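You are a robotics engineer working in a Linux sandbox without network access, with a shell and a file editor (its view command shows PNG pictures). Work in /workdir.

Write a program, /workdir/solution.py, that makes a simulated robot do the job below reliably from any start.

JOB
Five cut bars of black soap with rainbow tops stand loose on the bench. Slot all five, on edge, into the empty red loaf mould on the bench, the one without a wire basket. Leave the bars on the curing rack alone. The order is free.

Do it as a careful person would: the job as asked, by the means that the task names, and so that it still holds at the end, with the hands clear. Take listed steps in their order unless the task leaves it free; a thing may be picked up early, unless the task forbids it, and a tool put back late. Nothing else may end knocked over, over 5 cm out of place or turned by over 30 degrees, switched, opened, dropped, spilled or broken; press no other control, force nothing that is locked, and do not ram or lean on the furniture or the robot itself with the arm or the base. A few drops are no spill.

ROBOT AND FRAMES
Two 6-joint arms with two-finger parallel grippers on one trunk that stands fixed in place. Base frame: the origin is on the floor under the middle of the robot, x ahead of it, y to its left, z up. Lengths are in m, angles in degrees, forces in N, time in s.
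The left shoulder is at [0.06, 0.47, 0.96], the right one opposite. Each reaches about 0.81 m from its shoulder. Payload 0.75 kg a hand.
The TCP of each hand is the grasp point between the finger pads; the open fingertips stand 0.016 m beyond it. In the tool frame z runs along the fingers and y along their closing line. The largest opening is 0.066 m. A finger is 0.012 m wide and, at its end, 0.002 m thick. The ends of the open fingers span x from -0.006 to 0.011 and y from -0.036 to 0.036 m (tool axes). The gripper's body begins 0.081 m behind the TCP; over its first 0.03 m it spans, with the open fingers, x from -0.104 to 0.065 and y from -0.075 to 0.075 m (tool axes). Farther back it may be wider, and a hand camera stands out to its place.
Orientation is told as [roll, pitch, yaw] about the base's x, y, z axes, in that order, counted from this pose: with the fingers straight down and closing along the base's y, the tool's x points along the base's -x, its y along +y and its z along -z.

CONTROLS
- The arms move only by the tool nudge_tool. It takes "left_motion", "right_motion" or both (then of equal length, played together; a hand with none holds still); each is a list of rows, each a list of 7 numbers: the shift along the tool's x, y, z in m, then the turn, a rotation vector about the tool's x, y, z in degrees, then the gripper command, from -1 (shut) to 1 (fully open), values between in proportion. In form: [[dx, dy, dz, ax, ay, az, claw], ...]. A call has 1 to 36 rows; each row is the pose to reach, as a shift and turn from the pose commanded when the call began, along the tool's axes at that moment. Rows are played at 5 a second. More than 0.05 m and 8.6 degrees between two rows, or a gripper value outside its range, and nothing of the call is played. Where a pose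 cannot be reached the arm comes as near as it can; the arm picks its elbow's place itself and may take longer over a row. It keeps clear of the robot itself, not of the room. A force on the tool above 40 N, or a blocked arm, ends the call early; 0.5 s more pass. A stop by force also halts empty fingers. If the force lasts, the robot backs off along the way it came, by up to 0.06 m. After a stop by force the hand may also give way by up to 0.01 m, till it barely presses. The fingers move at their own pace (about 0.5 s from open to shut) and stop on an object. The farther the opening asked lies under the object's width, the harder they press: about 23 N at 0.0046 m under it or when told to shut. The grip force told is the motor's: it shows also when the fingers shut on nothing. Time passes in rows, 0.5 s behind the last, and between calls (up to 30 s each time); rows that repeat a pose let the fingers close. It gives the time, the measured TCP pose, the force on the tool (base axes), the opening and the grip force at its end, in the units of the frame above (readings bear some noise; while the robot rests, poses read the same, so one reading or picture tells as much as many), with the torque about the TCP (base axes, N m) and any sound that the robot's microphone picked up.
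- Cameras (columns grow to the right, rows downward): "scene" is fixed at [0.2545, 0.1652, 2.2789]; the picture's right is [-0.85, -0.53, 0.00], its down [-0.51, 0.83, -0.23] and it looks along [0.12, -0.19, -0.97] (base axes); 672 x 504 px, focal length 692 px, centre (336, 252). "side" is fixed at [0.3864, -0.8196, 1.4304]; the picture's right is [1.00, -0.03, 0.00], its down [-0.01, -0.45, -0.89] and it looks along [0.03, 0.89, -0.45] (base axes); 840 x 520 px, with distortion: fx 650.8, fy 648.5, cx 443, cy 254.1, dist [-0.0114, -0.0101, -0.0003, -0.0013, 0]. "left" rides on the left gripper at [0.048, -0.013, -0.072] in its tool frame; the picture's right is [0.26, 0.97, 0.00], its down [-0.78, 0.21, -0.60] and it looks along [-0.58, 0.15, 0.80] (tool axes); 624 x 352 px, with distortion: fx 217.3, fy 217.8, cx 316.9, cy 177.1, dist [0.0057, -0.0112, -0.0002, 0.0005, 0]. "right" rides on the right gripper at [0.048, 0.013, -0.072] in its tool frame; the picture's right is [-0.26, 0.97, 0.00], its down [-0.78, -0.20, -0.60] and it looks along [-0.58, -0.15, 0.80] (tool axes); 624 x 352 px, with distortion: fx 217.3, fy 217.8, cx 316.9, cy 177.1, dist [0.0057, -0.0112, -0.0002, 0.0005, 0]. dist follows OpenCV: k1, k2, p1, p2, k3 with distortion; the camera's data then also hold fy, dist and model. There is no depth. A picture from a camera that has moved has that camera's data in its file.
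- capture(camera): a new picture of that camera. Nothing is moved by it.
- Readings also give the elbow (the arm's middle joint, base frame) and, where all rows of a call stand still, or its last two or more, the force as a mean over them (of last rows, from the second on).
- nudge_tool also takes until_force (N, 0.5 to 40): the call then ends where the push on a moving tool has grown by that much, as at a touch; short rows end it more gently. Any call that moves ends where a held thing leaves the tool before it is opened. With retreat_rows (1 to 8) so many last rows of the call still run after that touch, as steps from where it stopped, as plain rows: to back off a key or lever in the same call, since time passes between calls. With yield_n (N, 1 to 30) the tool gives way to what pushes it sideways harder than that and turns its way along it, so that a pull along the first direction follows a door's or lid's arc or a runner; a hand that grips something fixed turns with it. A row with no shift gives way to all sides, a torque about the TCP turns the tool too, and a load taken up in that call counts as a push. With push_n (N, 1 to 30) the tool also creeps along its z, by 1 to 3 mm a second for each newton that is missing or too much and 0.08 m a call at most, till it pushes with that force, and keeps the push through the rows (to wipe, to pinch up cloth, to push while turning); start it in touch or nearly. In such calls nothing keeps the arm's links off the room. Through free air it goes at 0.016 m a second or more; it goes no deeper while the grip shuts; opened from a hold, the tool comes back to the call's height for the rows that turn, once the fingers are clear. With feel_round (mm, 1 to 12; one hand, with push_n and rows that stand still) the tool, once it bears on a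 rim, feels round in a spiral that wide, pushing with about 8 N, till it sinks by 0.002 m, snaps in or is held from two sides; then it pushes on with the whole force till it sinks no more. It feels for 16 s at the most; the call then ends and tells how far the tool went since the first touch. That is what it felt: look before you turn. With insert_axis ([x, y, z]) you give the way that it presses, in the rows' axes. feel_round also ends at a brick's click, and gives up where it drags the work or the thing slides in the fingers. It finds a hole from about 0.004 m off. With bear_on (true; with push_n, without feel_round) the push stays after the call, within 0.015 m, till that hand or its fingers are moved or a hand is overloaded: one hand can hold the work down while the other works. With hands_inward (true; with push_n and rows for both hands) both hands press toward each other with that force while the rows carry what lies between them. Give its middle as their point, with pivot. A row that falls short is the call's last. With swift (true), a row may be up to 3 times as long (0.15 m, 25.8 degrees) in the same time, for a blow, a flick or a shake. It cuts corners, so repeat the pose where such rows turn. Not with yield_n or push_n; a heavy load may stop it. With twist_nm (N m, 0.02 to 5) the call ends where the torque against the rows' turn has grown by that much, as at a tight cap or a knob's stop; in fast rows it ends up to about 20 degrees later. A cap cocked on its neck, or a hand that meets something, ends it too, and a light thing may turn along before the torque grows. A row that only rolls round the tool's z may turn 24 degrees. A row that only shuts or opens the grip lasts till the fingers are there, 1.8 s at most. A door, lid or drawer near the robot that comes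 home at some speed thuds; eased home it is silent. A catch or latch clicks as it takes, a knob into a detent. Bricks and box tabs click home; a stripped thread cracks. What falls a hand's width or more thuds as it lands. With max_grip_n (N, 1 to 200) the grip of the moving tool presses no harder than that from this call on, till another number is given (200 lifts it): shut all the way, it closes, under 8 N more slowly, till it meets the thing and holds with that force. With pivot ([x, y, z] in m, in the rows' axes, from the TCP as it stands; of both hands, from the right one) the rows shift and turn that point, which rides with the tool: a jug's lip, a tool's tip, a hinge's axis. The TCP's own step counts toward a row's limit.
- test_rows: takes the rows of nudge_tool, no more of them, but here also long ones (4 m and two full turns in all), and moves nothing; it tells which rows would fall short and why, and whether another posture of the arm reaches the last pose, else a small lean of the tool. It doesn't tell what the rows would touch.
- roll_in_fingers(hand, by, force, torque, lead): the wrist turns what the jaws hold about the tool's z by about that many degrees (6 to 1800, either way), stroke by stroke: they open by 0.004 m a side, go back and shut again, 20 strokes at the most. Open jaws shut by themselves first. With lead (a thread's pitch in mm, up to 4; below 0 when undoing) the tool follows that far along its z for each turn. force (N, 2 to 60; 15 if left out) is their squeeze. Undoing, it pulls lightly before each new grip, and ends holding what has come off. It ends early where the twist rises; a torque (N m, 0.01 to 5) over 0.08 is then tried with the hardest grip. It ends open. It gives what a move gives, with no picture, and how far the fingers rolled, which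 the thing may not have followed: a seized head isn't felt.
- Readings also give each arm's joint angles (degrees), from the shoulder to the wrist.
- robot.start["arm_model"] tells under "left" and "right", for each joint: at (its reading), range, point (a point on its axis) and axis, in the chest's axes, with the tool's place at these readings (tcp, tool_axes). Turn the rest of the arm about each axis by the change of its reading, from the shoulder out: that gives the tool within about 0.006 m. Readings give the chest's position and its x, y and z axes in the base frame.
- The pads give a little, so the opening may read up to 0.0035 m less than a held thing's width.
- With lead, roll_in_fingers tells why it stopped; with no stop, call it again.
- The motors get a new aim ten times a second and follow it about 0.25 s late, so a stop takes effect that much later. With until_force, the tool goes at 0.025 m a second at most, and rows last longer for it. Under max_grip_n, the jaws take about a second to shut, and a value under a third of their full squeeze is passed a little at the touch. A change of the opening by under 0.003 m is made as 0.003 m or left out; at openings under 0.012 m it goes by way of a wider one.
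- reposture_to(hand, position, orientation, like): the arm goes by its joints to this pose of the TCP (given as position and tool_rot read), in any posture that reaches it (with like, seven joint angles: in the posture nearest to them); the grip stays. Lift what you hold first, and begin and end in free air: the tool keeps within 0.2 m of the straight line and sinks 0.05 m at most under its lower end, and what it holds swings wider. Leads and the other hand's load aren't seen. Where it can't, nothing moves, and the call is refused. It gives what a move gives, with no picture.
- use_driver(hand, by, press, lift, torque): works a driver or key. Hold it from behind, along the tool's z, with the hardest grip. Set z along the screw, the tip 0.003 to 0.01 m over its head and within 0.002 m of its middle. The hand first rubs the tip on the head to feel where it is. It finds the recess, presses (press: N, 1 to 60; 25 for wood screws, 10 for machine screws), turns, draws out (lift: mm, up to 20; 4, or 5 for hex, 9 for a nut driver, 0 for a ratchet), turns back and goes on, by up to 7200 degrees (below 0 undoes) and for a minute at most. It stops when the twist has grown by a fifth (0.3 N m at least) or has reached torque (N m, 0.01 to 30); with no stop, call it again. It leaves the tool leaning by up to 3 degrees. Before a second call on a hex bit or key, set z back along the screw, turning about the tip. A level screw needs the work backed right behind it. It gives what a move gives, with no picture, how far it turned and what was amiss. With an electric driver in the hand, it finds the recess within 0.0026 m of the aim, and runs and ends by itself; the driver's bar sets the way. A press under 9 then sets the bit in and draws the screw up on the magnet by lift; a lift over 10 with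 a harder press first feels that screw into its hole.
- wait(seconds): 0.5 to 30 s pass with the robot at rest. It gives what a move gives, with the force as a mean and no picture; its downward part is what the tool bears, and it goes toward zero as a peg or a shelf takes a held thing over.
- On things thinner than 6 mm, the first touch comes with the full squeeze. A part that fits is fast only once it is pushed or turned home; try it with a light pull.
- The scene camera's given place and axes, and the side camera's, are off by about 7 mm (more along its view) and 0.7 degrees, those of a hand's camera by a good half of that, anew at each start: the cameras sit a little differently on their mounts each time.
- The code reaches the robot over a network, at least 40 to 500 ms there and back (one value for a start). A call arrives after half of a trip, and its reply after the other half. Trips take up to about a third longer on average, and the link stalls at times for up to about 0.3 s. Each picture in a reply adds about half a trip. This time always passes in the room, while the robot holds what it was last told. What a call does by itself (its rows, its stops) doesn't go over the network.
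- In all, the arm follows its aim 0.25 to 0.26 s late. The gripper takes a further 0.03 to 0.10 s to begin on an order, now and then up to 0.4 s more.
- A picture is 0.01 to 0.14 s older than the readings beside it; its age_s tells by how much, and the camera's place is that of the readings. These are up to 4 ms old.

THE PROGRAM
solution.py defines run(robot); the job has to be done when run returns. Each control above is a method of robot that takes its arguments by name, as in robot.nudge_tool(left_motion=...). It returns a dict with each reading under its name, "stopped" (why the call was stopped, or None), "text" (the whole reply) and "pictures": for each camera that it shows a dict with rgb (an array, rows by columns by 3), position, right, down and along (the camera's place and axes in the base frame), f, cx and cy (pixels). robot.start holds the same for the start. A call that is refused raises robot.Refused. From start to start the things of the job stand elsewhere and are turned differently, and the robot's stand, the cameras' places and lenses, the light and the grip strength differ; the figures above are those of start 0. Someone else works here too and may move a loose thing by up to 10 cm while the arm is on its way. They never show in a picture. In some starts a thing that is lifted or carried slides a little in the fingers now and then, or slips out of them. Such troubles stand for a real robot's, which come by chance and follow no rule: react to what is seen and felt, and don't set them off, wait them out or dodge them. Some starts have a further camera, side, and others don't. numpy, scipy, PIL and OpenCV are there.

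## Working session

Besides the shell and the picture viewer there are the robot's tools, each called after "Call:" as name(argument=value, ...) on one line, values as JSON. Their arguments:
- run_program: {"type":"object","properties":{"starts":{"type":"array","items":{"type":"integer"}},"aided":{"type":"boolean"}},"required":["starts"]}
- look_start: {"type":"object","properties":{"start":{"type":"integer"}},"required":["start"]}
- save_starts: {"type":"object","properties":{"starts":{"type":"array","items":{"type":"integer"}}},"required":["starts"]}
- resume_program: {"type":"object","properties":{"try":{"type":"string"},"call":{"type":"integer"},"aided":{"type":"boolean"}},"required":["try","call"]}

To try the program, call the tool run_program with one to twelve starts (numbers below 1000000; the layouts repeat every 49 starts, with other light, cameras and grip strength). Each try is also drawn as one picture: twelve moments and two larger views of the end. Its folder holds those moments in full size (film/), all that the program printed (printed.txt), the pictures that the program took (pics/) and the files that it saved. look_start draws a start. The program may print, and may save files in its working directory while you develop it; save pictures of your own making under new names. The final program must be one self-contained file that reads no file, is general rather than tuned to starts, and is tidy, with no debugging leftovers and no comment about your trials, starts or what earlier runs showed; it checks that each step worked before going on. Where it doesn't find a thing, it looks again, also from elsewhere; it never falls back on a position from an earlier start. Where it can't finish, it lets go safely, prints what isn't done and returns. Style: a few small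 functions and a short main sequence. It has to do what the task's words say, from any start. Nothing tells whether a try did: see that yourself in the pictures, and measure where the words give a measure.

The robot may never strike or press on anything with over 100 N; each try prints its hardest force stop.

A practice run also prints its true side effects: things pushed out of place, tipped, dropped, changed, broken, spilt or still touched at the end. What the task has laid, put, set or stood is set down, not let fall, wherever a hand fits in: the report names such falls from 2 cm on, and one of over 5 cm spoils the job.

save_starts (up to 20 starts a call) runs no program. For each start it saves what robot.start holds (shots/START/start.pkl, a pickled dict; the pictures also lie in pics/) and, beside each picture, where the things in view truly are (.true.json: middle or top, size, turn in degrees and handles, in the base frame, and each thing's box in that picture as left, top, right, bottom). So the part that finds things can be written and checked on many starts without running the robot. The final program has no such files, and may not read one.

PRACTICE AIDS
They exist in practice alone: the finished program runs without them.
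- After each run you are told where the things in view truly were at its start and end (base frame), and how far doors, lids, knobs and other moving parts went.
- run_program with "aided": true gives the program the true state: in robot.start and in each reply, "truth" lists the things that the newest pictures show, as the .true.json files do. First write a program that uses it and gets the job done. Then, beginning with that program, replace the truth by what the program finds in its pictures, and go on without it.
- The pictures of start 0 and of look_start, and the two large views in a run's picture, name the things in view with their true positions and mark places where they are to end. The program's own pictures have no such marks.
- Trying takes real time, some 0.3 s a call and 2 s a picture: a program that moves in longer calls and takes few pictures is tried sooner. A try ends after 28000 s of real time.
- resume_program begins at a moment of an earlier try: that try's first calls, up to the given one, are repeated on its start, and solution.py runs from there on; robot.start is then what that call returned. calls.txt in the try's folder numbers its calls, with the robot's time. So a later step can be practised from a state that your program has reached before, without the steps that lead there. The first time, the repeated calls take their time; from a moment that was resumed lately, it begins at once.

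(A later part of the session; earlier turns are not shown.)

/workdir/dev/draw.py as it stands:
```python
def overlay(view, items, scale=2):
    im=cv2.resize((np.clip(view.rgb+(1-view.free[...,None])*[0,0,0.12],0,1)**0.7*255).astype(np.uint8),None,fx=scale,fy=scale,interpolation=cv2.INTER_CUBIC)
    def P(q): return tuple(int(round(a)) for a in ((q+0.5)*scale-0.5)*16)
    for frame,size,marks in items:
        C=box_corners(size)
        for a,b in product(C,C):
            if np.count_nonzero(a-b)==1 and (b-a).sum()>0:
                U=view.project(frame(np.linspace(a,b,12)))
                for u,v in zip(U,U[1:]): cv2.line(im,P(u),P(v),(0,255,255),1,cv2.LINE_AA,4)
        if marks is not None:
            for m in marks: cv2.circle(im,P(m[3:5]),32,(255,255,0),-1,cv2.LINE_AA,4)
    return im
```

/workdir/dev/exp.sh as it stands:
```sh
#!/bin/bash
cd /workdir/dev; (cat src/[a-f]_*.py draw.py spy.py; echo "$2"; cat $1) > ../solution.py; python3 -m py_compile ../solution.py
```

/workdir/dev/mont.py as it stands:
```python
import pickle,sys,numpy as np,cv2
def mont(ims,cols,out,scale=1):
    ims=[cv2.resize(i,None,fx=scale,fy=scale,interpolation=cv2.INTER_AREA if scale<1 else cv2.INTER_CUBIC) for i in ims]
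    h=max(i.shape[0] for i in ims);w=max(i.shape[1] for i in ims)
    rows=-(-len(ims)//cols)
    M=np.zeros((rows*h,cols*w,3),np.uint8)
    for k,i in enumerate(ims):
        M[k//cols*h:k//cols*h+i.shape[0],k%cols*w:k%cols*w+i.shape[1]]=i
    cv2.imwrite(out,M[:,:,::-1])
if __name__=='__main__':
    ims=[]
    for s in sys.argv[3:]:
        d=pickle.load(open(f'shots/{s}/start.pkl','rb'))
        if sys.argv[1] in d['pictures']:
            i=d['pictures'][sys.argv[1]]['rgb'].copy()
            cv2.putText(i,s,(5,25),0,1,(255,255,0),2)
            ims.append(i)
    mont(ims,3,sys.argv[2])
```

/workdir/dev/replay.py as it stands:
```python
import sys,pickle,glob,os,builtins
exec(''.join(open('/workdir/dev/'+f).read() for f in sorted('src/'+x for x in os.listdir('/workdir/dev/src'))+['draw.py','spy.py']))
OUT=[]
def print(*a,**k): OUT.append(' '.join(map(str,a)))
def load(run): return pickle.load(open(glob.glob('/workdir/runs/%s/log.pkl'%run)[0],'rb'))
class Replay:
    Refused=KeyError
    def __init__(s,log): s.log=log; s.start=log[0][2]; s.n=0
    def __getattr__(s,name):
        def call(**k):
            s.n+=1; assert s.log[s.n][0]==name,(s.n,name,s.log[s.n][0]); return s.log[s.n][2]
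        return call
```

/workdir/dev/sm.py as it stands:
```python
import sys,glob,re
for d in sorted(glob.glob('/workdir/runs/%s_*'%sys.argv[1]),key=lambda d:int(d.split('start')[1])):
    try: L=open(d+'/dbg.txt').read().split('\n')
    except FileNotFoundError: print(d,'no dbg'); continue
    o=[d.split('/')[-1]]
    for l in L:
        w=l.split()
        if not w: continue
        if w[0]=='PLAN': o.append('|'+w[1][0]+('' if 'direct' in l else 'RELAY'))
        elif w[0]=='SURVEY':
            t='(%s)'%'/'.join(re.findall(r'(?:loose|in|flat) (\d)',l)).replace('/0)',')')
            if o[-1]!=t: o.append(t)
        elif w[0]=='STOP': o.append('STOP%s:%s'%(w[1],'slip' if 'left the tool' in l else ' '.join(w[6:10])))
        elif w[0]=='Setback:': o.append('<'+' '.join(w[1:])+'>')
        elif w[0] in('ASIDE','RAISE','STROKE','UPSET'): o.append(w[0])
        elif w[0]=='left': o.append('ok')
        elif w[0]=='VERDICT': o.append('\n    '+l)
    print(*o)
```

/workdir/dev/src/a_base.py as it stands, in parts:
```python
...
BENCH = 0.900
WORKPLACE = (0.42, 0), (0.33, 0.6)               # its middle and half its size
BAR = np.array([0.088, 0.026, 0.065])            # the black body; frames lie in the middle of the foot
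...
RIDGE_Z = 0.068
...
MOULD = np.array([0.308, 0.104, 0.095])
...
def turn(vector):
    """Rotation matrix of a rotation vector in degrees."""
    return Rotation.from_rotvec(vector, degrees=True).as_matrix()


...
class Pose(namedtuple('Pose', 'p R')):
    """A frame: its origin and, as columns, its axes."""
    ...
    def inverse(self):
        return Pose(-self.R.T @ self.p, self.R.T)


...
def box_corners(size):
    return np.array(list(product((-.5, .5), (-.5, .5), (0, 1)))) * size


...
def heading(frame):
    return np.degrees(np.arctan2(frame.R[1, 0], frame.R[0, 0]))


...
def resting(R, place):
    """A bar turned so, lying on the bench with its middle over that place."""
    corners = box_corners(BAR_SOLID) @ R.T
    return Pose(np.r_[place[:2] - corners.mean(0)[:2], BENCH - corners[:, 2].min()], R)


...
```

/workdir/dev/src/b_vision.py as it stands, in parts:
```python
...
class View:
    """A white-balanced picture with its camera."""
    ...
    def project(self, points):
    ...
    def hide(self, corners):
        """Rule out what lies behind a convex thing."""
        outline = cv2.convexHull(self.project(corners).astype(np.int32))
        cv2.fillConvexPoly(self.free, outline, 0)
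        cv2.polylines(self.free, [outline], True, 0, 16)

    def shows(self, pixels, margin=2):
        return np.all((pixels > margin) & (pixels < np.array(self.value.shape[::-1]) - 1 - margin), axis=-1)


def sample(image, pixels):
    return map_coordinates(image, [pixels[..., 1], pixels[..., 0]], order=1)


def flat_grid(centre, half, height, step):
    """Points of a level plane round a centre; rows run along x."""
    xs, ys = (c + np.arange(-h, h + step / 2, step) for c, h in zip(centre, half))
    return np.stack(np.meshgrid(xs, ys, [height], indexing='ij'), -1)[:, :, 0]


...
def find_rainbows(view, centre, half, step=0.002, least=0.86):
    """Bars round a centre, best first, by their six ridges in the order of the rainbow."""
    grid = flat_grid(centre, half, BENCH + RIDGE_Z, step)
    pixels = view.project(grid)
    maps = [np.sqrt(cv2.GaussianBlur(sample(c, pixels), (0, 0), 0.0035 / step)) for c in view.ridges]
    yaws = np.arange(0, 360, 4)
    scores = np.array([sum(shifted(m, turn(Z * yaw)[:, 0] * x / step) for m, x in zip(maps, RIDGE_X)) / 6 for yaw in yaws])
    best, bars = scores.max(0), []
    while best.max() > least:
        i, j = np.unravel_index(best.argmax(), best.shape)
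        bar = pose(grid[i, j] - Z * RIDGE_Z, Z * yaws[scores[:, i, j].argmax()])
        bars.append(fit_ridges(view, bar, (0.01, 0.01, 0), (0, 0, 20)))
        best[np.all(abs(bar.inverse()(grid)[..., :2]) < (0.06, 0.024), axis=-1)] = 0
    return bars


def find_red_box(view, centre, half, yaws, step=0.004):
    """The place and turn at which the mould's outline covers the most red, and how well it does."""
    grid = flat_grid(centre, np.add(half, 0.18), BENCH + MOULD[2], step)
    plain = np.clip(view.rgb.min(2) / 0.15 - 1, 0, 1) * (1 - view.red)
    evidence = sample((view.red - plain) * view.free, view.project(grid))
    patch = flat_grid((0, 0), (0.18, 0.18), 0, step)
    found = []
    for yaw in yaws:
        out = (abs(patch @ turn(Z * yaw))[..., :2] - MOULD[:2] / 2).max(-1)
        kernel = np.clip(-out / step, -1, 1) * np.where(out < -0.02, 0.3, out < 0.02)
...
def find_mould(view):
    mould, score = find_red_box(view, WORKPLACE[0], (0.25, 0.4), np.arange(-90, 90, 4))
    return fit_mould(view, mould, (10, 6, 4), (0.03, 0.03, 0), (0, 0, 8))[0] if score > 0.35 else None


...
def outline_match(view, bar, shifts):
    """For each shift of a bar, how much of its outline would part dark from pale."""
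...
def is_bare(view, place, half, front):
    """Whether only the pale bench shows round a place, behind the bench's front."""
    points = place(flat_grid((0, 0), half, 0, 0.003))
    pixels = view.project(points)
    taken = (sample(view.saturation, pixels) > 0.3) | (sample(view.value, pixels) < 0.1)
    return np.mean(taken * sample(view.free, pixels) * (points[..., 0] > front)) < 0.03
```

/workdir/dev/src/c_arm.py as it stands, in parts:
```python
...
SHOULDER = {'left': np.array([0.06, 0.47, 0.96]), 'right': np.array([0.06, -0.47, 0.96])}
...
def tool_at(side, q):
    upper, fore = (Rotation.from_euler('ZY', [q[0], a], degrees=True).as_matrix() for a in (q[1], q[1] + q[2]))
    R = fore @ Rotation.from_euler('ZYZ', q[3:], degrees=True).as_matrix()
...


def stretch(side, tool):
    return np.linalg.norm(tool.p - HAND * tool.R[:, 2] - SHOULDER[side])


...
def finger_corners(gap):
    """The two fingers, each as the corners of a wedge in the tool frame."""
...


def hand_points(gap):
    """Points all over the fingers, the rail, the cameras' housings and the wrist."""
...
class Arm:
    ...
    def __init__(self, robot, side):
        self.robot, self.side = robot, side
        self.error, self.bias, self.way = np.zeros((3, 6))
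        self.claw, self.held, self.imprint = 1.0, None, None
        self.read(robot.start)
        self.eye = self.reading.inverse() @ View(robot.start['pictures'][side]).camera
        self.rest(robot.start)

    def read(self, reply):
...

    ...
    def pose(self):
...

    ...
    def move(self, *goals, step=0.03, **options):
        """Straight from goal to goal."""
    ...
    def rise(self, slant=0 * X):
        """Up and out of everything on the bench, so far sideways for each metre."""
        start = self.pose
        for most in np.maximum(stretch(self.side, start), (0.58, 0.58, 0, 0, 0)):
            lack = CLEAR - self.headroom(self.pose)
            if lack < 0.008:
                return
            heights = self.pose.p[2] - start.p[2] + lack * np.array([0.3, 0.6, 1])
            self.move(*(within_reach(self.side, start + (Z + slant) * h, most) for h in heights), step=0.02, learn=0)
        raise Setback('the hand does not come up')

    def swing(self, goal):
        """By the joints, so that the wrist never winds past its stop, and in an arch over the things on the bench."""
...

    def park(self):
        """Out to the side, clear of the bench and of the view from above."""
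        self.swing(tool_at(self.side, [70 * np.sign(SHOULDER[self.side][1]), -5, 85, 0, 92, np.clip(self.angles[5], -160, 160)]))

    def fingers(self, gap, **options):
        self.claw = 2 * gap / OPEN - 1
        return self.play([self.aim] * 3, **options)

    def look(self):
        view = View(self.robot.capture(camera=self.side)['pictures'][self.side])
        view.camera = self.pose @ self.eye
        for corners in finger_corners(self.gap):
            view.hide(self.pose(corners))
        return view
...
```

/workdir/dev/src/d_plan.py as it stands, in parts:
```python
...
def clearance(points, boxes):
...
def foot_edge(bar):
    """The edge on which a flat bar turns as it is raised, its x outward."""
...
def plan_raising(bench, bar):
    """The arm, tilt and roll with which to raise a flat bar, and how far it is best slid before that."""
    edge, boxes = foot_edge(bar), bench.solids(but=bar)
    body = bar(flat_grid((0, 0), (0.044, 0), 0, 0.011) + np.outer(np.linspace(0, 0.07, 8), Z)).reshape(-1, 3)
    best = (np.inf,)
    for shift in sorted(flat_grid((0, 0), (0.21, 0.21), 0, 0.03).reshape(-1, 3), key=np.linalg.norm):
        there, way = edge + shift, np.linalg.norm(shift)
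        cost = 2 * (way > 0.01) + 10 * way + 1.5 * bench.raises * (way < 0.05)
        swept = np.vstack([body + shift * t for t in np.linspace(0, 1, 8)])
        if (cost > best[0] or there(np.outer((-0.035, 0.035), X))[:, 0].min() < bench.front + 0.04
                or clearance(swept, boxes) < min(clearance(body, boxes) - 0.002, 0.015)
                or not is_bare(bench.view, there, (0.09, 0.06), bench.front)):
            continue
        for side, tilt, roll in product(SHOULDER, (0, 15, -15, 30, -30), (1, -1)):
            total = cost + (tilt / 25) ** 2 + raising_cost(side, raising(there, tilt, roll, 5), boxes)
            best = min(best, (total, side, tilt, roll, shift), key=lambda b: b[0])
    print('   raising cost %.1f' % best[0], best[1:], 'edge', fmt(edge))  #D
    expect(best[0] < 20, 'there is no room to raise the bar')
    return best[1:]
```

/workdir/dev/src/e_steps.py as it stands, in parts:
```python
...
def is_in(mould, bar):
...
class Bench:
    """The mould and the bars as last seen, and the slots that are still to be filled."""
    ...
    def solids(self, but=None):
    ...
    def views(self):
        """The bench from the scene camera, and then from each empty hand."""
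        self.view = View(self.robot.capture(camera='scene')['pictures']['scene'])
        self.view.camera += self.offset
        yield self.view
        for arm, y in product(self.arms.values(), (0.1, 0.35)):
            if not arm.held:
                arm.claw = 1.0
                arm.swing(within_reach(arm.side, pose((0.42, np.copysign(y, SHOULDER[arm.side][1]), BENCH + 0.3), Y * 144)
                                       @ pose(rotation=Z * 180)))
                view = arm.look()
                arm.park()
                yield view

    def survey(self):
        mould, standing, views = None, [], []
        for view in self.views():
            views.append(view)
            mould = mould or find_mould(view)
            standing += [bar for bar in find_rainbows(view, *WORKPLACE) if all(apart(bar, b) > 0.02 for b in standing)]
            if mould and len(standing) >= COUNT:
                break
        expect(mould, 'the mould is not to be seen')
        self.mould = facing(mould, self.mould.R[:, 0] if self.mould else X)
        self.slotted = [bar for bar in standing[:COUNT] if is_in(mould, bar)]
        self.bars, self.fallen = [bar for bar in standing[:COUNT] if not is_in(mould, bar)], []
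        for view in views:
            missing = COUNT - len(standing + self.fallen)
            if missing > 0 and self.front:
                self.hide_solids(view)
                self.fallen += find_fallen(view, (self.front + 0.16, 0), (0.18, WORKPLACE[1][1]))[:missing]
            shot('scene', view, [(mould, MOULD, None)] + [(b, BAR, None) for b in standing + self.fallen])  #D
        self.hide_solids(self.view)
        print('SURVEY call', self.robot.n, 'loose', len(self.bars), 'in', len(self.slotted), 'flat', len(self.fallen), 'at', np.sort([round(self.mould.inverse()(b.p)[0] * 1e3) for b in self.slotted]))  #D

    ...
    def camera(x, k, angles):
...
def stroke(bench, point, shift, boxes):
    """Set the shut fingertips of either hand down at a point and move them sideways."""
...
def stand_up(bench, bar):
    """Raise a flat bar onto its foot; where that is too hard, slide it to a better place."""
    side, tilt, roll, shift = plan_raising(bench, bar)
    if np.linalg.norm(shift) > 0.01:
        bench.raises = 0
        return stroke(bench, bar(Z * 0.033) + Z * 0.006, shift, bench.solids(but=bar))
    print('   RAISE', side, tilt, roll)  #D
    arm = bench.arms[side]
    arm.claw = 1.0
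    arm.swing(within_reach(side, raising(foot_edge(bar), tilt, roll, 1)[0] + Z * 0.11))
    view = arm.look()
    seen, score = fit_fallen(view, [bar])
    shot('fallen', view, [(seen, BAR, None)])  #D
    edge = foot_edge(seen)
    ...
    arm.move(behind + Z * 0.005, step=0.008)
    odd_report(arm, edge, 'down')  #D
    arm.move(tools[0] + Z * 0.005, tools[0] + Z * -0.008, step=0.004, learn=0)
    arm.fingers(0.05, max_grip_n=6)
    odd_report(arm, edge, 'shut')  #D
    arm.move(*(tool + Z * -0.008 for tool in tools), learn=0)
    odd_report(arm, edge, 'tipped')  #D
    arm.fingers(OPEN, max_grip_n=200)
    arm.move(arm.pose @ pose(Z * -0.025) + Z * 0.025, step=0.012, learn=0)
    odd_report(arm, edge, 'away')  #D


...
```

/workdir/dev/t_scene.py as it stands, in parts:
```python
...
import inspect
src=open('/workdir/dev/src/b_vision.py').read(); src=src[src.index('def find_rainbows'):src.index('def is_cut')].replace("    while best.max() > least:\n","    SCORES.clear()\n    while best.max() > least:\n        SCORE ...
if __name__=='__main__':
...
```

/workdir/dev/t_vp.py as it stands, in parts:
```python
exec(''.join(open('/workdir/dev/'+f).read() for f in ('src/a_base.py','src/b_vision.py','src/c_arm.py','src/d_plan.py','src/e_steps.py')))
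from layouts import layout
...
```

View /tmp/z.png

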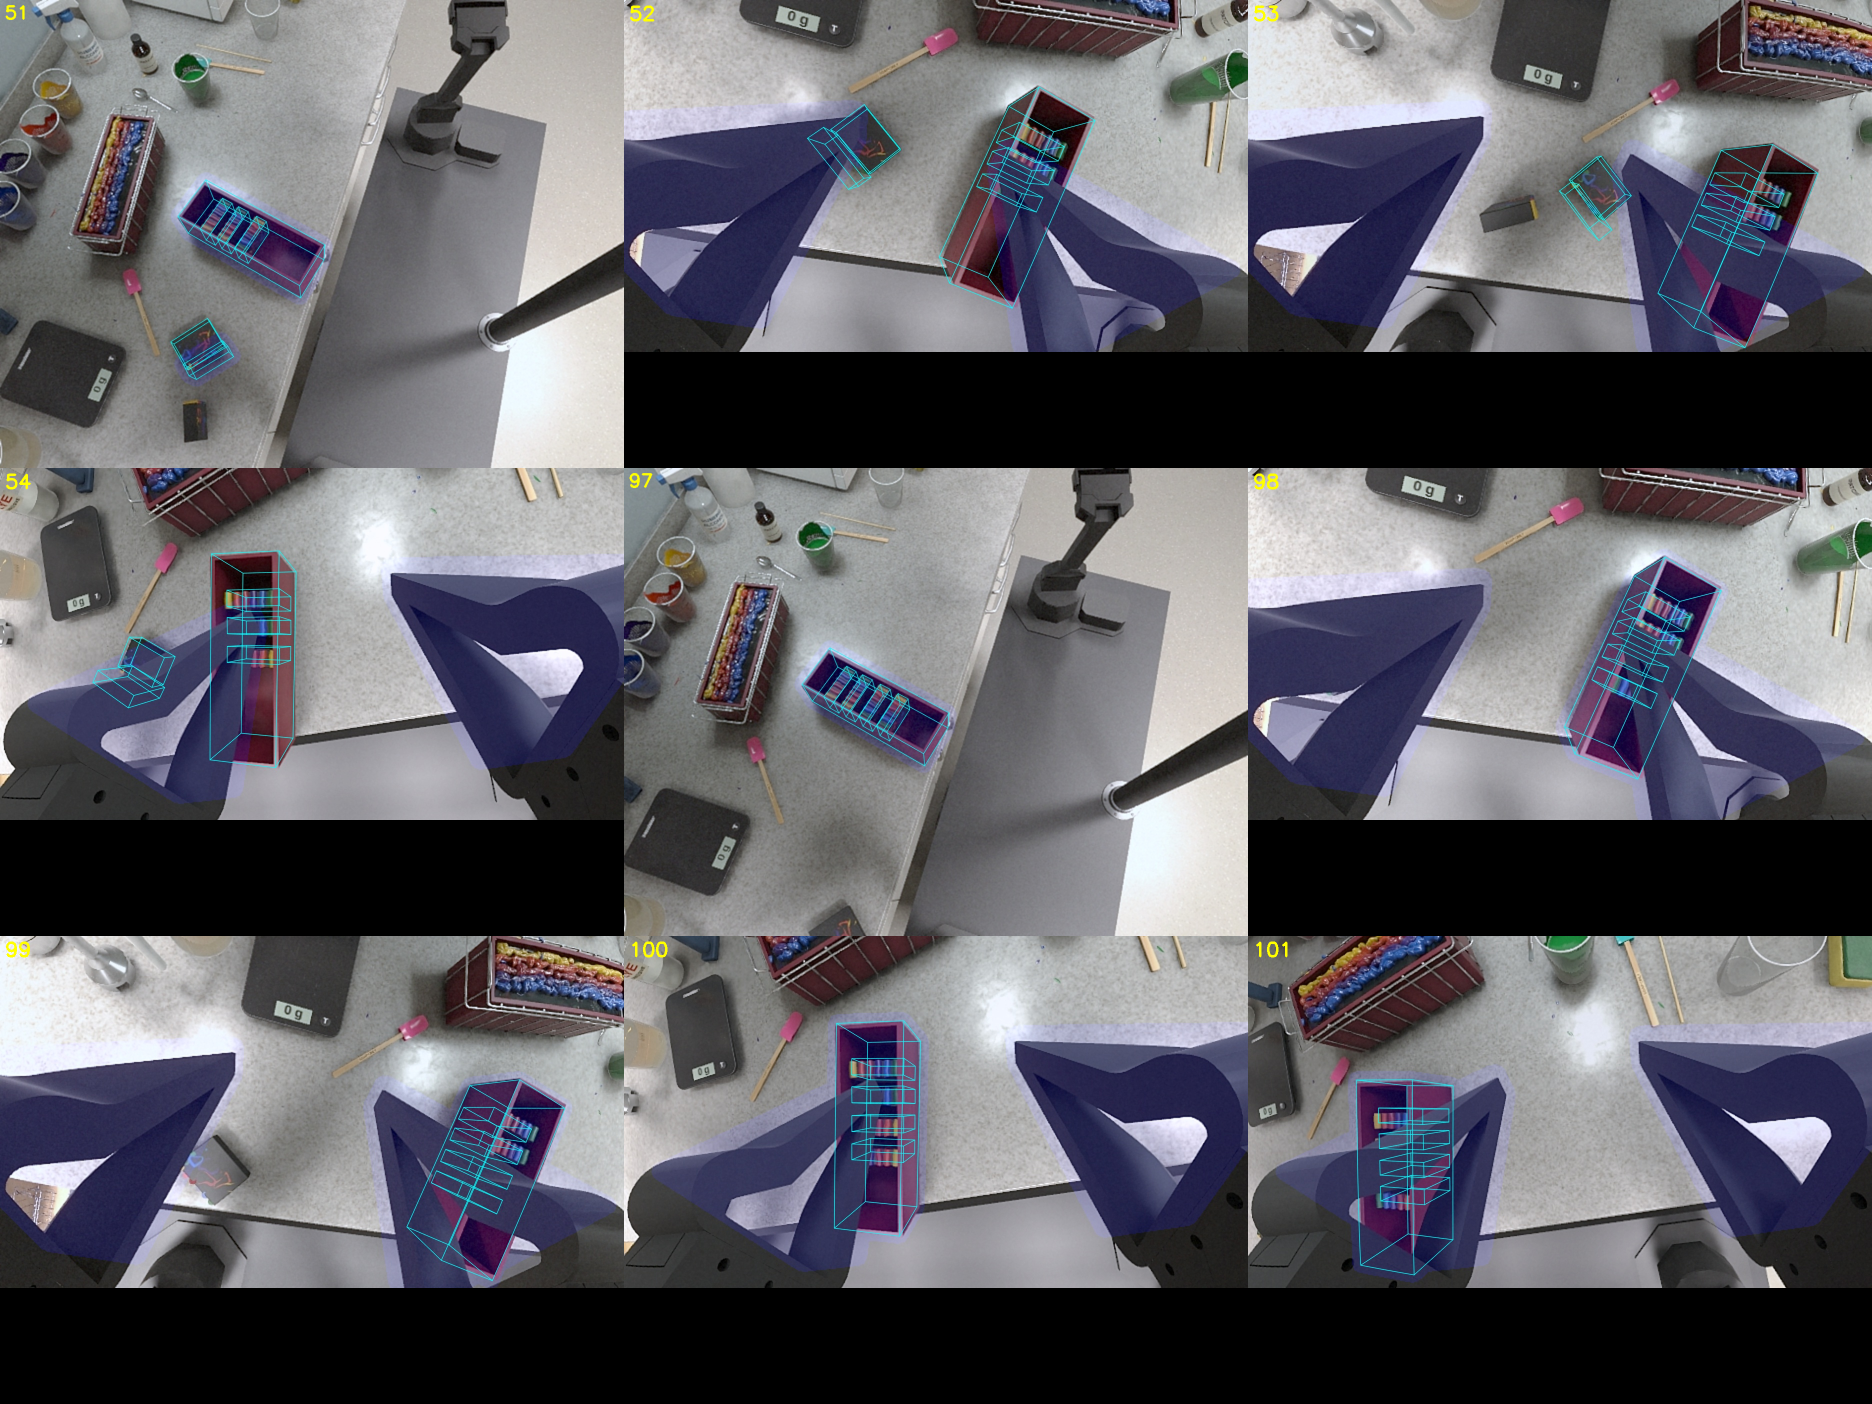

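```bash
cd /workdir/dev; python3 - <<'E'
import pickle,numpy as np
L=pickle.load(open('/workdir/runs/042_start7/log.pkl','rb'))
for i,(n,k,r) in enumerate(L):
    if 372<i<385 and n!='capture': print(i,n,len(k.get('left_motion',[])),np.round(k.get('left_motion',[[0]])[-1],3),r['left_position'],r['left_joint angles'])
E
cat > t_st3.py <<'E'
exec(open('/workdir/dev/replay.py').read())
from multiprocessing import Pool
P=builtins.print
def flat_twin(view,bar):
    ridge=bar(Z*RIDGE_Z); ray=ridge-view.camera.p
    ridge=ridge+ray*(BENCH+0.013-ridge[2])/ray[2]
    R=bar.R@turn(X*90*np.sign(ray@bar.R[:,1]))
    return Pose(ridge-R[:,2]*RIDGE_Z,R)
def one(run):
    out=[]; L=load(run); seen=set()
    for i,(n,k,r) in enumerate(L):
        if n=='capture' and k['camera']=='scene' and 'truth' in r:
            T=[t for t in r['truth'] if t['name'].startswith('bar of rain')]
            key=tuple(sorted(tuple(t['centre']) for t in T if t['centre'][2]<0.94 or t['tilt']>30))
            if key in seen or (len(seen)>1 and not any(t['tilt']>30 for t in T)): continue
            seen.add(key); v=View(r['pictures']['scene']); m=find_mould(v)
            if not m: continue
            for b in find_rainbows(v,*WORKPLACE):
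                if is_in(m,b): continue
                t=min(T,key=lambda t:np.linalg.norm((t['centre']-b.p)[:2]))
                sh=flat_grid((0,0),(0.004,0.004),0,0.002).reshape(-1,3)
                out.append((t['tilt']>30,outline_match(v,b,sh).max(),outline_match(v,flat_twin(v,b),sh).max(),run,i))
    return out
runs=[r.split('/')[-2] for r in glob.glob('/workdir/runs/0[34][1-7]_*/log.pkl')]
O=sum(Pool(2).map(one,runs),[])
T=np.array([o[1:3] for o in O if not o[0]]); P(len(T),'true upright pct',np.percentile(T[:,0],[0,1,5,50]).round(2),'flat',np.percentile(T[:,1],[50,95,99,100]).round(2),'diff',np.percentile(T[:,1]-T[:,0],[50,95,99,100]).round(2))
for o in O:
    if o[0] or o[2]-o[1]>0: P(o[0],'%.2f %.2f'%o[1:3],o[3:])
E
python3 t_st3.py
```

```text
373 nudge_tool 5 [ 0.013  0.042 -0.042  0.669  1.731  2.371  1.   ] [0.3631, 0.3915, 0.9814] [-4.3, 27.5, 0.0, 91.7, 36.2, 120.9, 108.6]
375 nudge_tool 7 [ 0.034  0.053 -0.031  6.445  3.886  0.234  1.   ] [0.3821, 0.3827, 1.0476] [-4.5, 21.7, 0.0, 84.3, 42.8, 123.8, 118.8]
376 nudge_tool 5 [-0.002 -0.003  0.004 -0.653 -0.67   0.106  1.   ] [0.3794, 0.3838, 1.0433] [-4.6, 21.9, 0.0, 85.2, 42.3, 123.8, 118.0]
377 nudge_tool 5 [-0.015  0.017  0.017 -1.546 -1.013 -0.096  1.   ] [0.3519, 0.3841, 1.0469] [-4.5, 17.7, 0.0, 91.7, 41.0, 123.9, 116.2]
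378 nudge_tool 5 [-0.002  0.002  0.004 -0.649  0.028 -0.454  1.   ] [0.3492, 0.3837, 1.0483] [-4.5, 17.1, 0.0, 92.3, 41.0, 123.9, 116.0]
379 nudge_tool 5 [ 0.     0.    -0.     0.019  0.013  0.     1.   ] [0.3495, 0.3834, 1.0485] [-4.4, 17.2, 0.0, 92.2, 41.0, 123.9, 116.2]
380 nudge_tool 4 [ 0.009  0.005 -0.009  1.953  1.006  0.557  1.   ] [0.3554, 0.3811, 1.0569] [-4.4, 16.8, 0.0, 90.4, 42.2, 123.9, 118.0]
381 nudge_tool 18 [ -0.379   0.13   -0.126  75.734  19.603 -65.032   1.   ] [0.1622, 0.7524, 1.1182] [-70.6, -16.2, 0.0, 96.5, 0.8, 90.7, 117.1]
382 nudge_tool 0 [0] [0.1621, 0.7524, 1.1181] [-70.6, -16.3, 0.0, 96.5, 0.8, 90.7, 117.1]
384 nudge_tool 20 [ 1.3900e-01  5.9000e-02 -1.2000e-02  4.0990e+00 -8.0400e-01  8.8471e+01
  1.0000e+00] [0.3028, 0.7057, 1.1371] [-40.4, -10.8, 0.0, 88.2, -6.3, 90.2, 58.9]
473 true upright pct [0.2  0.35 0.8  0.98] flat [0.16 0.33 0.47 0.48] diff [-0.8  -0.49 -0.14 -0.1 ]
True 0.41 0.84 ('042_start2', 189)
True 0.45 0.87 ('042_start2', 271)
True 0.46 0.84 ('042_start2', 388)
```

```bash
cd /workdir/dev; cat > t_cov.py <<'E'
exec(open('/workdir/dev/replay.py').read())
P=builtins.print
d=pickle.load(open('/workdir/shots/0/start.pkl','rb')); v=View(d['pictures']['left'])
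R=Rotation.from_euler('xyz',d['left_tool_rot'],degrees=True).as_matrix(); rd=Pose(np.array(d['left_position']),R*(-1,1,-1)); eye=rd.inverse()@v.camera
for c in finger_corners(0.066): v.hide(rd(c))
v.free[300:]=0
G=flat_grid((0.41,0.27),(0.21,0.33),BENCH+0.03,0.03); ring=np.array([[0.06*np.cos(a),0.06*np.sin(a),0] for a in np.arange(8)*np.pi/4]+[[0,0,0]])
def cov(q):
    T=tool_at('left',q); v.camera=T@eye
    if T(hand_points(0.066))[:,2].min()<BENCH+0.18: return np.zeros(G.shape[:2],bool)
    px=v.project(G[:,:,None]+ring); r=G-v.camera.p; n=np.linalg.norm(r,axis=-1)
    return (sample(v.free,px)*v.shows(px)).min(-1).astype(bool)&(n<0.58)&(-r[...,2]/n>0.68)
Q=[(h,u,e,0,b,r) for h in range(-80,61,10) for u,e in ((-5,85),(-20,85),(-35,100),(10,70),(-20,70),(-35,85)) for b in (60,70,80,92,105) for r in (-90,-45,0,45,90)]
C=np.array([cov(np.array(q,float)).ravel() for q in Q])
def show(m): 
    for row in m.reshape(G.shape[:2])[::-1,::-1]: P(''.join('.123'[int(x)] for x in row))
best=[]
for k in range(3):
    have=C[best].any(0) if best else np.zeros(C.shape[1],bool); best.append(int((C|have).sum(1).argmax()))
for it in range(4):
    for k in range(3):
        have=C[best[:k]+best[k+1:]].any(0); best[k]=int(((C|have).sum(1)+0.01*C.sum(1)).argmax())
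P([Q[b] for b in best]); show(C[best].sum(0))
for rest in product(((-5,85),(-20,85),(-35,100),(-20,70),(-35,85)),(60,70,80)):
    m=sum(cov(np.array([h,*rest[0],0,rest[1],0.]))*1 for h in (-65,-30,10)); P(rest,round((m>0).mean(),2),end='; ')
E
python3 t_cov.py
```

```text
[(-40, -20, 70, 0, 105, -45), (-10, -20, 70, 0, 92, -90), (-70, -20, 70, 0, 105, -45)]
..111111...............
11111111...............
111111121111...........
111111111111111........
111111111111111........
11111111111111111......
...1111111111112211....
..111112111111122211...
..11121211111122211....
11122333111111211111...
111223332211111111111..
111123332211111111111..
1111233211111111111111.
.1111222111111111111111
.....111...111111111111
((-5, 85), 60) 0.03; ((-5, 85), 70) 0.18; ((-5, 85), 80) 0.2; ((-20, 85), 60) 0.0; ((-20, 85), 70) 0.0; ((-20, 85), 80) 0.19; ((-35, 100), 60) 0.0; ((-35, 100), 70) 0.0; ((-35, 100), 80) 0.13; ((-20, 70), 60) 0.0; ((-20, 70), 70) 0.0; ((-20, 70), 80) 0.0; ((-35, 85), 60) 0.0; ((-35, 85), 70) 0.0; ((-35, 85), 80) 0.0; 
```

```bash
cd /workdir/dev; python3 - <<'E'
p='src/b_vision.py'; s=open(p).read()
s=s.replace('''        best[np.all(abs(bar.inverse()(grid)[..., :2]) < (0.06, 0.024), axis=-1)] = 0
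    return bars
''','''        best[np.all(abs(bar.inverse()(grid)[..., :2]) < (0.06, 0.024), axis=-1)] = 0
    return [bar for bar in bars if not lies_flat(view, bar)]


def lies_flat(view, bar):
    """Whether the ridges rather belong to a bar that lies flat with its top towards the camera."""
    ray = bar(Z * RIDGE_Z) - view.camera.p
    ridge = view.camera.p + ray * (BENCH + BAR[1] / 2 - view.camera.p[2]) / ray[2]
    R = bar.R @ turn(X * 90 * np.sign(ray @ bar.R[:, 1]))
    shifts = flat_grid((0, 0), (0.004, 0.004), 0, 0.002).reshape(-1, 3)
    flat, standing = (outline_match(view, b, shifts).max() for b in (Pose(ridge - R[:, 2] * RIDGE_Z, R), bar))
    return flat > max(0.6, standing + 0.15)
''')
open(p,'w').write(s)

p='src/c_arm.py'; s=open(p).read()
s=s.replace('''        for most in np.maximum(stretch(self.side, start), (0.58, 0.58, 0, 0, 0)):
''','''        for k, most in enumerate(np.maximum(stretch(self.side, start), (0.58, 0.58, 0, 0, 0))):
''')
s=s.replace("start.p[2] + lack * np.array([0.3, 0.6, 1])","start.p[2] + (lack + 0.005 * k) * np.array([0.3, 0.6, 1])")
s=s.replace('''    def park(self):
        """Out to the side, clear of the bench and of the view from above."""
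        self.swing(tool_at(self.side, [70 * np.sign(SHOULDER[self.side][1]), -5, 85, 0, 92, np.clip(self.angles[5], -160, 160)]))
''','''    def park(self):
        """Out to the side, clear of the bench and of the view from above."""
        self.swing(tool_at(self.side, [70 * self.outward, -5, 85, 0, 92, np.clip(self.angles[5], -160, 160)]))

    def look_round(self):
        """Views of this arm's half of the bench."""
        self.claw, views = 1.0, []
        for bearing, roll in np.array([(-70, -45), (-40, -45), (-10, -90)]) * self.outward:
            self.swing(tool_at(self.side, [bearing, -20, 70, 0, 105, roll]))
            views.append(self.look())
        self.park()
        return views
''')
s=s.replace("        self.robot, self.side = robot, side\n","        self.robot, self.side, self.outward = robot, side, np.sign(SHOULDER[side][1])\n")
open(p,'w').write(s)

p='src/d_plan.py'; s=open(p).read()
a=s.index("    best = (np.inf,)\n    for shift"); b=s.index("        for side, tilt, roll in")
s=s[:a]+'''    places = flat_grid((bench.front + 0.15, 0), (0.09, 0.54), BENCH, 0.03).reshape(-1, 3)
    best = (np.inf,)
    for shift in sorted([0 * X, *(places - edge.p)], key=np.linalg.norm):
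        there, way = edge + shift, np.linalg.norm(shift)
        cost = 2 * (way > 0.01) + 10 * way + 1.5 * bench.raises * (way < 0.05)
        swept = np.vstack([body + shift * t for t in np.linspace(0, 1, 20)])
        if (cost > best[0] or there(np.outer((-0.035, 0.035), X))[:, 0].min() < bench.front + 0.04
                or clearance(swept, boxes) < min(clearance(body, boxes) - 0.002, 0.015)
                or not is_bare(bench.view, there, (0.09, 0.06), bench.front)):
            continue
'''+s[b:]
open(p,'w').write(s)

p='src/e_steps.py'; s=open(p).read()
a=s.index("        for arm, y in product(self.arms.values()"); b=s.index("    def survey")
s=s[:a]+'''        for arm in self.arms.values():
            yield from arm.look_round()

'''+s[b:]
s=s.replace("and then from each empty hand","and then from each hand")
s=s.replace('''    if np.linalg.norm(shift) > 0.01:
        bench.raises = 0
        return stroke(bench, bar(Z * 0.033) + Z * 0.006, shift, bench.solids(but=bar))''','''    way = np.linalg.norm(shift)
    if way > 0.01:
        bench.raises = 0
        return stroke(bench, bar(Z * 0.033) + Z * 0.006, shift / np.ceil(way / 0.25), bench.solids(but=bar))''')
s=s.replace('''    arm.move(arm.pose @ pose(Z * -0.025) + Z * 0.025, step=0.012, learn=0)
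''','''    back = arm.pose @ pose(Z * -0.025) + Z * 0.025
    arm.move(back, Pose(back.p + Z * 0.08, tools[16].R), step=0.012, learn=0)
''')
open(p,'w').write(s)
E
cat > t_map2.py <<'E'
exec(open('/workdir/dev/replay.py').read())
from multiprocessing import Pool
import time
P=builtins.print
def one(k):
    rng=np.random.default_rng(k); pic=pickle.load(open('/workdir/shots/%d/start.pkl'%k,'rb'))['pictures']['scene']; v=View(pic); v.free[:]=0
    m=find_mould(View(pic)); B=find_rainbows(v,*WORKPLACE)
    b=Bench(None,{}); b.view=v; b.mould=m; b.front=min(f(box_corners(s))[:,0].min() for f,s in [(m,MOULD)]+[(x,BAR) for x in B]); o=[]
    while len(o)<8:
        p=np.array([b.front+rng.uniform(0.03,0.25),rng.uniform(-0.38,0.38),0]); bar=resting(turn(Z*rng.uniform(0,360))@turn(X*90),p)
        if clearance(bar(box_corners(BAR)),[(m,MOULD)])<0.002 or clearance([p+Z*BENCH],[(m,MOULD)])<0.035: continue
        b.fallen=[bar]; OUT.clear()
        try: r=plan_raising(b,bar); o.append('%s/%d'%(OUT[-1].split()[2],100*np.linalg.norm(r[3])))
        except Setback: o.append('NO(%.2f %.2f %d)'%(*p[:2],heading(foot_edge(bar))))
    return '%d front %.2f '%(k,b.front)+' '.join(o)
for l in Pool(2).map(one,range(0,49,3)): P(l)
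E
time python3 t_map2.py
```

```text
0 front 0.35 4.4/21 0.1/0 4.8/23 1.4/0 12.2/22 3.6/11 7.5/40 7.9/43
3 front 0.19 2.3/0 0.0/0 1.6/0 2.9/9 1.0/0 4.4/20 2.8/7 3.7/13
6 front 0.25 1.9/0 4.0/14 1.7/0 4.6/18 2.8/3 0.0/0 0.0/0 0.0/0
9 front 0.29 1.4/0 0.4/0 0.0/0 2.3/2 4.3/14 2.3/2 0.0/0 8.8/28
12 front 0.23 2.7/3 2.6/5 4.4/20 0.0/0 2.6/5 0.4/0 0.8/0 4.4/19
15 front 0.25 0.4/0 3.3/9 0.0/0 0.0/0 1.4/0 7.5/37 0.4/0 3.7/17
18 front 0.22 0.4/0 1.8/0 0.8/0 0.0/0 6.3/37 0.0/0 0.0/0 1.4/0
21 front 0.23 8.2/16 2.2/1 3.7/15 1.2/0 6.0/36 3.3/9 4.0/16 0.0/0
24 front 0.21 4.9/19 4.0/19 5.7/26 0.4/0 0.0/0 3.9/19 1.4/0 3.9/13
27 front 0.24 3.8/18 1.6/0 2.9/9 0.0/0 2.3/2 0.0/0 0.0/0 6.0/33
30 front 0.23 0.2/0 0.0/0 0.4/0 4.9/14 0.4/0 3.2/8 4.2/17 1.7/0
33 front 0.21 4.0/19 0.0/0 2.8/7 6.7/36 0.0/0 4.0/14 1.8/0 0.5/0
36 front 0.23 6.4/40 0.0/0 2.6/2 0.4/0 0.0/0 2.6/6 0.0/0 0.4/0
39 front 0.18 4.3/18 5.7/31 2.5/4 4.9/25 0.4/0 2.7/0 0.4/0 1.8/0
42 front 0.21 2.9/5 0.4/0 3.2/11 4.3/15 0.0/0 0.0/0 2.5/1 0.0/0
45 front 0.28 4.3/22 3.0/0 0.4/0 2.5/4 2.2/1 2.8/7 4.4/8 0.0/0
48 front 0.27 10.4/23 0.0/0 0.4/0 3.7/13 2.9/5 0.0/0 2.9/9 3.6/12
real	0m29.536s
user	0m54.875s
sys	0m1.347s
```

```bash
cd /workdir/dev; cp -r src src_v7; ./exp.sh x_hook.py "MODES='M';AT=1"; echo ok
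```

```text
ok
```

Call:
run_program(starts=[5,8,12], aided=true)

```text
start 5: the program ran to its end; ended at 499 s after 216 calls; force stops 0; side effects: none; picture: runs/043_start5/film.png
truly, at the start (base frame, m): bar of rainbow soap middle [0.329, 0.245, 0.936], turned -107.0 degrees; spare mould top [0.453, 0.034, 0.906], turned -172.0 degrees; bar of rainbow soap middle [0.369, -0.241, 0.936], turned 42.0 degrees; bar of rainbow soap middle [0.432, 0.263, 0.936], turned -90.0 degrees; bar of rainbow soap middle [0.325, -0.115, 0.936], turned -90.0 degrees; bar of rainbow soap middle [0.599, -0.166, 0.936], turned -127.0 degrees; empty loaf mould middle [0.453, 0.034, 0.947], turned -172.0 degrees; pink spatula spoon middle [0.612, 0.308, 0.904], turned -47.0 degrees
truly, at the end (base frame, m): bar of rainbow soap middle [0.494, 0.038, 0.942], turned 98.0 degrees; bar of rainbow soap middle [0.408, 0.026, 0.942], turned 98.0 degrees; bar of rainbow soap middle [0.469, 0.035, 0.942], turned 98.0 degrees; bar of rainbow soap middle [0.358, 0.019, 0.942], turned -82.0 degrees; bar of rainbow soap middle [0.443, 0.031, 0.942], turned -82.0 degrees; batch card middle [0.355, 1.045, 0.9], turned 0.0 degrees
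truly, parts that move: kitchen scale tare button slides from 0 (shut) to 2 (open) mm: -0 at the start, -0 to -0 on the way, -0 at the end; top left drawer unit drawer slides from 0 (shut) to 475 (open) mm: 0 at the start, 0 to 0 on the way, 0 at the end; top right drawer unit drawer slides from 0 (shut) to 475 (open) mm: 0 at the start, 0 to 0 on the way, 0 at the end; microwave door turns from 0 (shut) to 100 (open) degrees: 0 at the start, 0 to 0 on the way, 0 at the end; dial turns from 0 (shut) to 355 (open) degrees: 0 at the start, 0 to 0 on the way, 0 at the end
All five bars are on edge in the mould.

start 8: the program ran to its end; ended at 548 s after 260 calls; force stops 0; side effects: none; picture: runs/043_start8/film.png
truly, at the start (base frame, m): bar of rainbow soap middle [0.317, 0.227, 0.936], turned 100.0 degrees; spare mould top [0.445, 0.039, 0.906], turned 6.0 degrees; bar of rainbow soap middle [0.302, -0.135, 0.936], turned 85.0 degrees; bar of rainbow soap middle [0.385, 0.255, 0.936], turned 91.0 degrees; bar of rainbow soap middle [0.319, -0.268, 0.936], turned -104.0 degrees; bar of rainbow soap middle [0.55, -0.201, 0.936], turned -31.0 degrees; empty loaf mould middle [0.445, 0.039, 0.947], turned 6.0 degrees; pink spatula spoon middle [0.562, 0.258, 0.904], turned -47.0 degrees; cup of green batter middle [0.67, -0.325, 0.95], turned -80.0 degrees
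truly, at the end (base frame, m): bar of rainbow soap middle [0.462, 0.04, 0.942], turned 96.0 degrees; bar of rainbow soap middle [0.352, 0.028, 0.942], turned 95.0 degrees; bar of rainbow soap middle [0.488, 0.043, 0.942], turned 96.0 degrees; bar of rainbow soap middle [0.398, 0.033, 0.942], turned -84.0 degrees; bar of rainbow soap middle [0.436, 0.037, 0.942], turned 96.0 degrees; soap trimming middle [0.373, -0.824, 0.906], turned -18.0 degrees; washing-up liquid middle [0.3, -1.005, 1.006], turned -110.0 degrees; soap trimming middle [0.402, -0.781, 0.904], turned -65.0 degrees; soap trimming middle [0.368, -0.913, 0.905], turned 76.0 degrees; soap trimming middle [0.401, -0.867, 0.904], turned 29.0 degrees; batch card middle [0.305, 0.995, 0.9], turned 0.0 degrees; key of the stick blender middle [0.545, 0.71, 1.208], slid to -0.0 (shut 0.0, open 0.003); stick blender middle [0.57, 0.71, 1.07], turned -90.0 degrees; rubber stamp middle [0.44, 0.995, 0.939], turned -90.0 degrees; sponge middle [0.555, -0.74, 0.916]
truly, parts that move: kitchen scale tare button slides from 0 (shut) to 2 (open) mm: -0 at the start, -0 to -0 on the way, -0 at the end; key of the stick blender slides from 0 (shut) to 3 (open) mm: -0 at the start, -0 to -0 on the way, -0 at the end; dial turns from 0 (shut) to 355 (open) degrees: 0 at the start, 0 to 0 on the way, 0 at the end; top left drawer unit drawer slides from 0 (shut) to 475 (open) mm: 0 at the start, 0 to 0 on the way, 0 at the end; microwave door turns from 0 (shut) to 100 (open) degrees: 0 at the start, 0 to 0 on the way, 0 at the end
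Not done: 2 of the bars not seen on edge in the mould.

start 12: the program ran to its end; ended at 780 s after 335 calls; force stops 0; side effects: none; picture: runs/043_start12/film.png
truly, at the start (base frame, m): bar of rainbow soap middle [0.313, 0.348, 0.936], turned -4.0 degrees; spare mould top [0.4, 0.061, 0.906], turned -4.0 degrees; bar of rainbow soap middle [0.337, -0.084, 0.936], turned 167.0 degrees; bar of rainbow soap middle [0.271, 0.264, 0.936], turned -52.0 degrees; bar of rainbow soap middle [0.349, -0.266, 0.936], turned 64.0 degrees; bar of rainbow soap middle [0.464, -0.06, 0.936], turned 55.0 degrees; empty loaf mould middle [0.4, 0.061, 0.947], turned -4.0 degrees; pink spatula spoon middle [0.562, 0.308, 0.904], turned -47.0 degrees; kitchen scale tare button middle [0.574, 0.42, 0.919], slid to -0.0 (shut 0.0, open 0.002)
truly, at the end (base frame, m): bar of rainbow soap middle [0.494, 0.058, 0.942], turned 88.0 degrees; bar of rainbow soap middle [0.401, 0.061, 0.942], turned -92.0 degrees; bar of rainbow soap middle [0.447, 0.06, 0.942], turned 88.0 degrees; bar of rainbow soap middle [0.307, 0.065, 0.942], turned -92.0 degrees; bar of rainbow soap middle [0.353, 0.063, 0.942], turned 88.0 degrees; washing-up liquid middle [0.3, -0.955, 1.006], turned -110.0 degrees; batch card middle [0.305, 1.045, 0.9], turned 0.0 degrees; stick blender middle [0.57, 0.76, 1.07], turned -90.0 degrees; sponge middle [0.555, -0.69, 0.916]; rubber stamp middle [0.44, 1.045, 0.939], turned -90.0 degrees
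truly, parts that move: kitchen scale tare button slides from 0 (shut) to 2 (open) mm: -0 at the start, -0 to -0 on the way, -0 at the end; microwave door turns from 0 (shut) to 100 (open) degrees: 0 at the start, 0 to 0 on the way, 0 at the end; key of the stick blender slides from 0 (shut) to 3 (open) mm: -0 at the start, -0 to -0 on the way, -0 at the end; dial turns from 0 (shut) to 355 (open) degrees: 0 at the start, 0 to 0 on the way, 0 at the end; top left drawer unit drawer slides from 0 (shut) to 475 (open) mm: 0 at the start, 0 to 0 on the way, 0 at the end
Not done: 2 of the bars not seen on edge in the mould.
```

```bash
cd /workdir/dev; python3 sm.py 043 | cut -c1-700
```

```text
043_start5 (5/0/0) |l ok (4/1/0) |l ok (3/2/0) |r ok (2/3/0) |r ok (1/4/0) <no place> ASIDE (1/4/0) |r ok (0/5/0) 
    VERDICT in-16/0/0 in-41/0/0 in10/0/0 in45/0/0 in96/0/0 mould moved [ 0. -1.] 0.0
043_start8 (5/0/0) |l ok (4/1/0) |l ok (3/2/0) |r ok (2/3/0) |r ok (1/3/0) <no place> ASIDE (1/3/0) |r ok (0/3/0) 
    VERDICT in-47/0/0 in-9/0/0 in-93/0/0 in17/0/0 in43/0/0 mould moved [ 0. -1.] 0.0
043_start12 (5/0/0) |l ok (4/0/0) |l ok (3/1/0) |r ok (2/2/0) |r ok (1/3/0) <no place> ASIDE (1/3/0) |r <the bar has caught on the rim> ok (0/3/0) 
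    VERDICT in-47/0/0 in-93/0/0 in1/0/0 in47/0/0 in94/0/0 mould moved [0. 1.] 2.0
```

```bash
cd /workdir/dev; python3 - <<'E'
import cv2,sys,glob
from mont import mont
ims=[]
for r in ('043_start8','043_start12'):
  for f in sorted(glob.glob('../runs/%s/v*_scene.jpg'%r))[-7:-1]:
    i=cv2.imread(f)[:,:,::-1].copy(); i=cv2.resize(i,None,fx=1248/i.shape[1],fy=1248/i.shape[1]); ims.append(i[100:804] if i.shape[0]>800 else i)
mont(ims,3,'/tmp/z.png',0.5)
E
```

```text
(no output)
```

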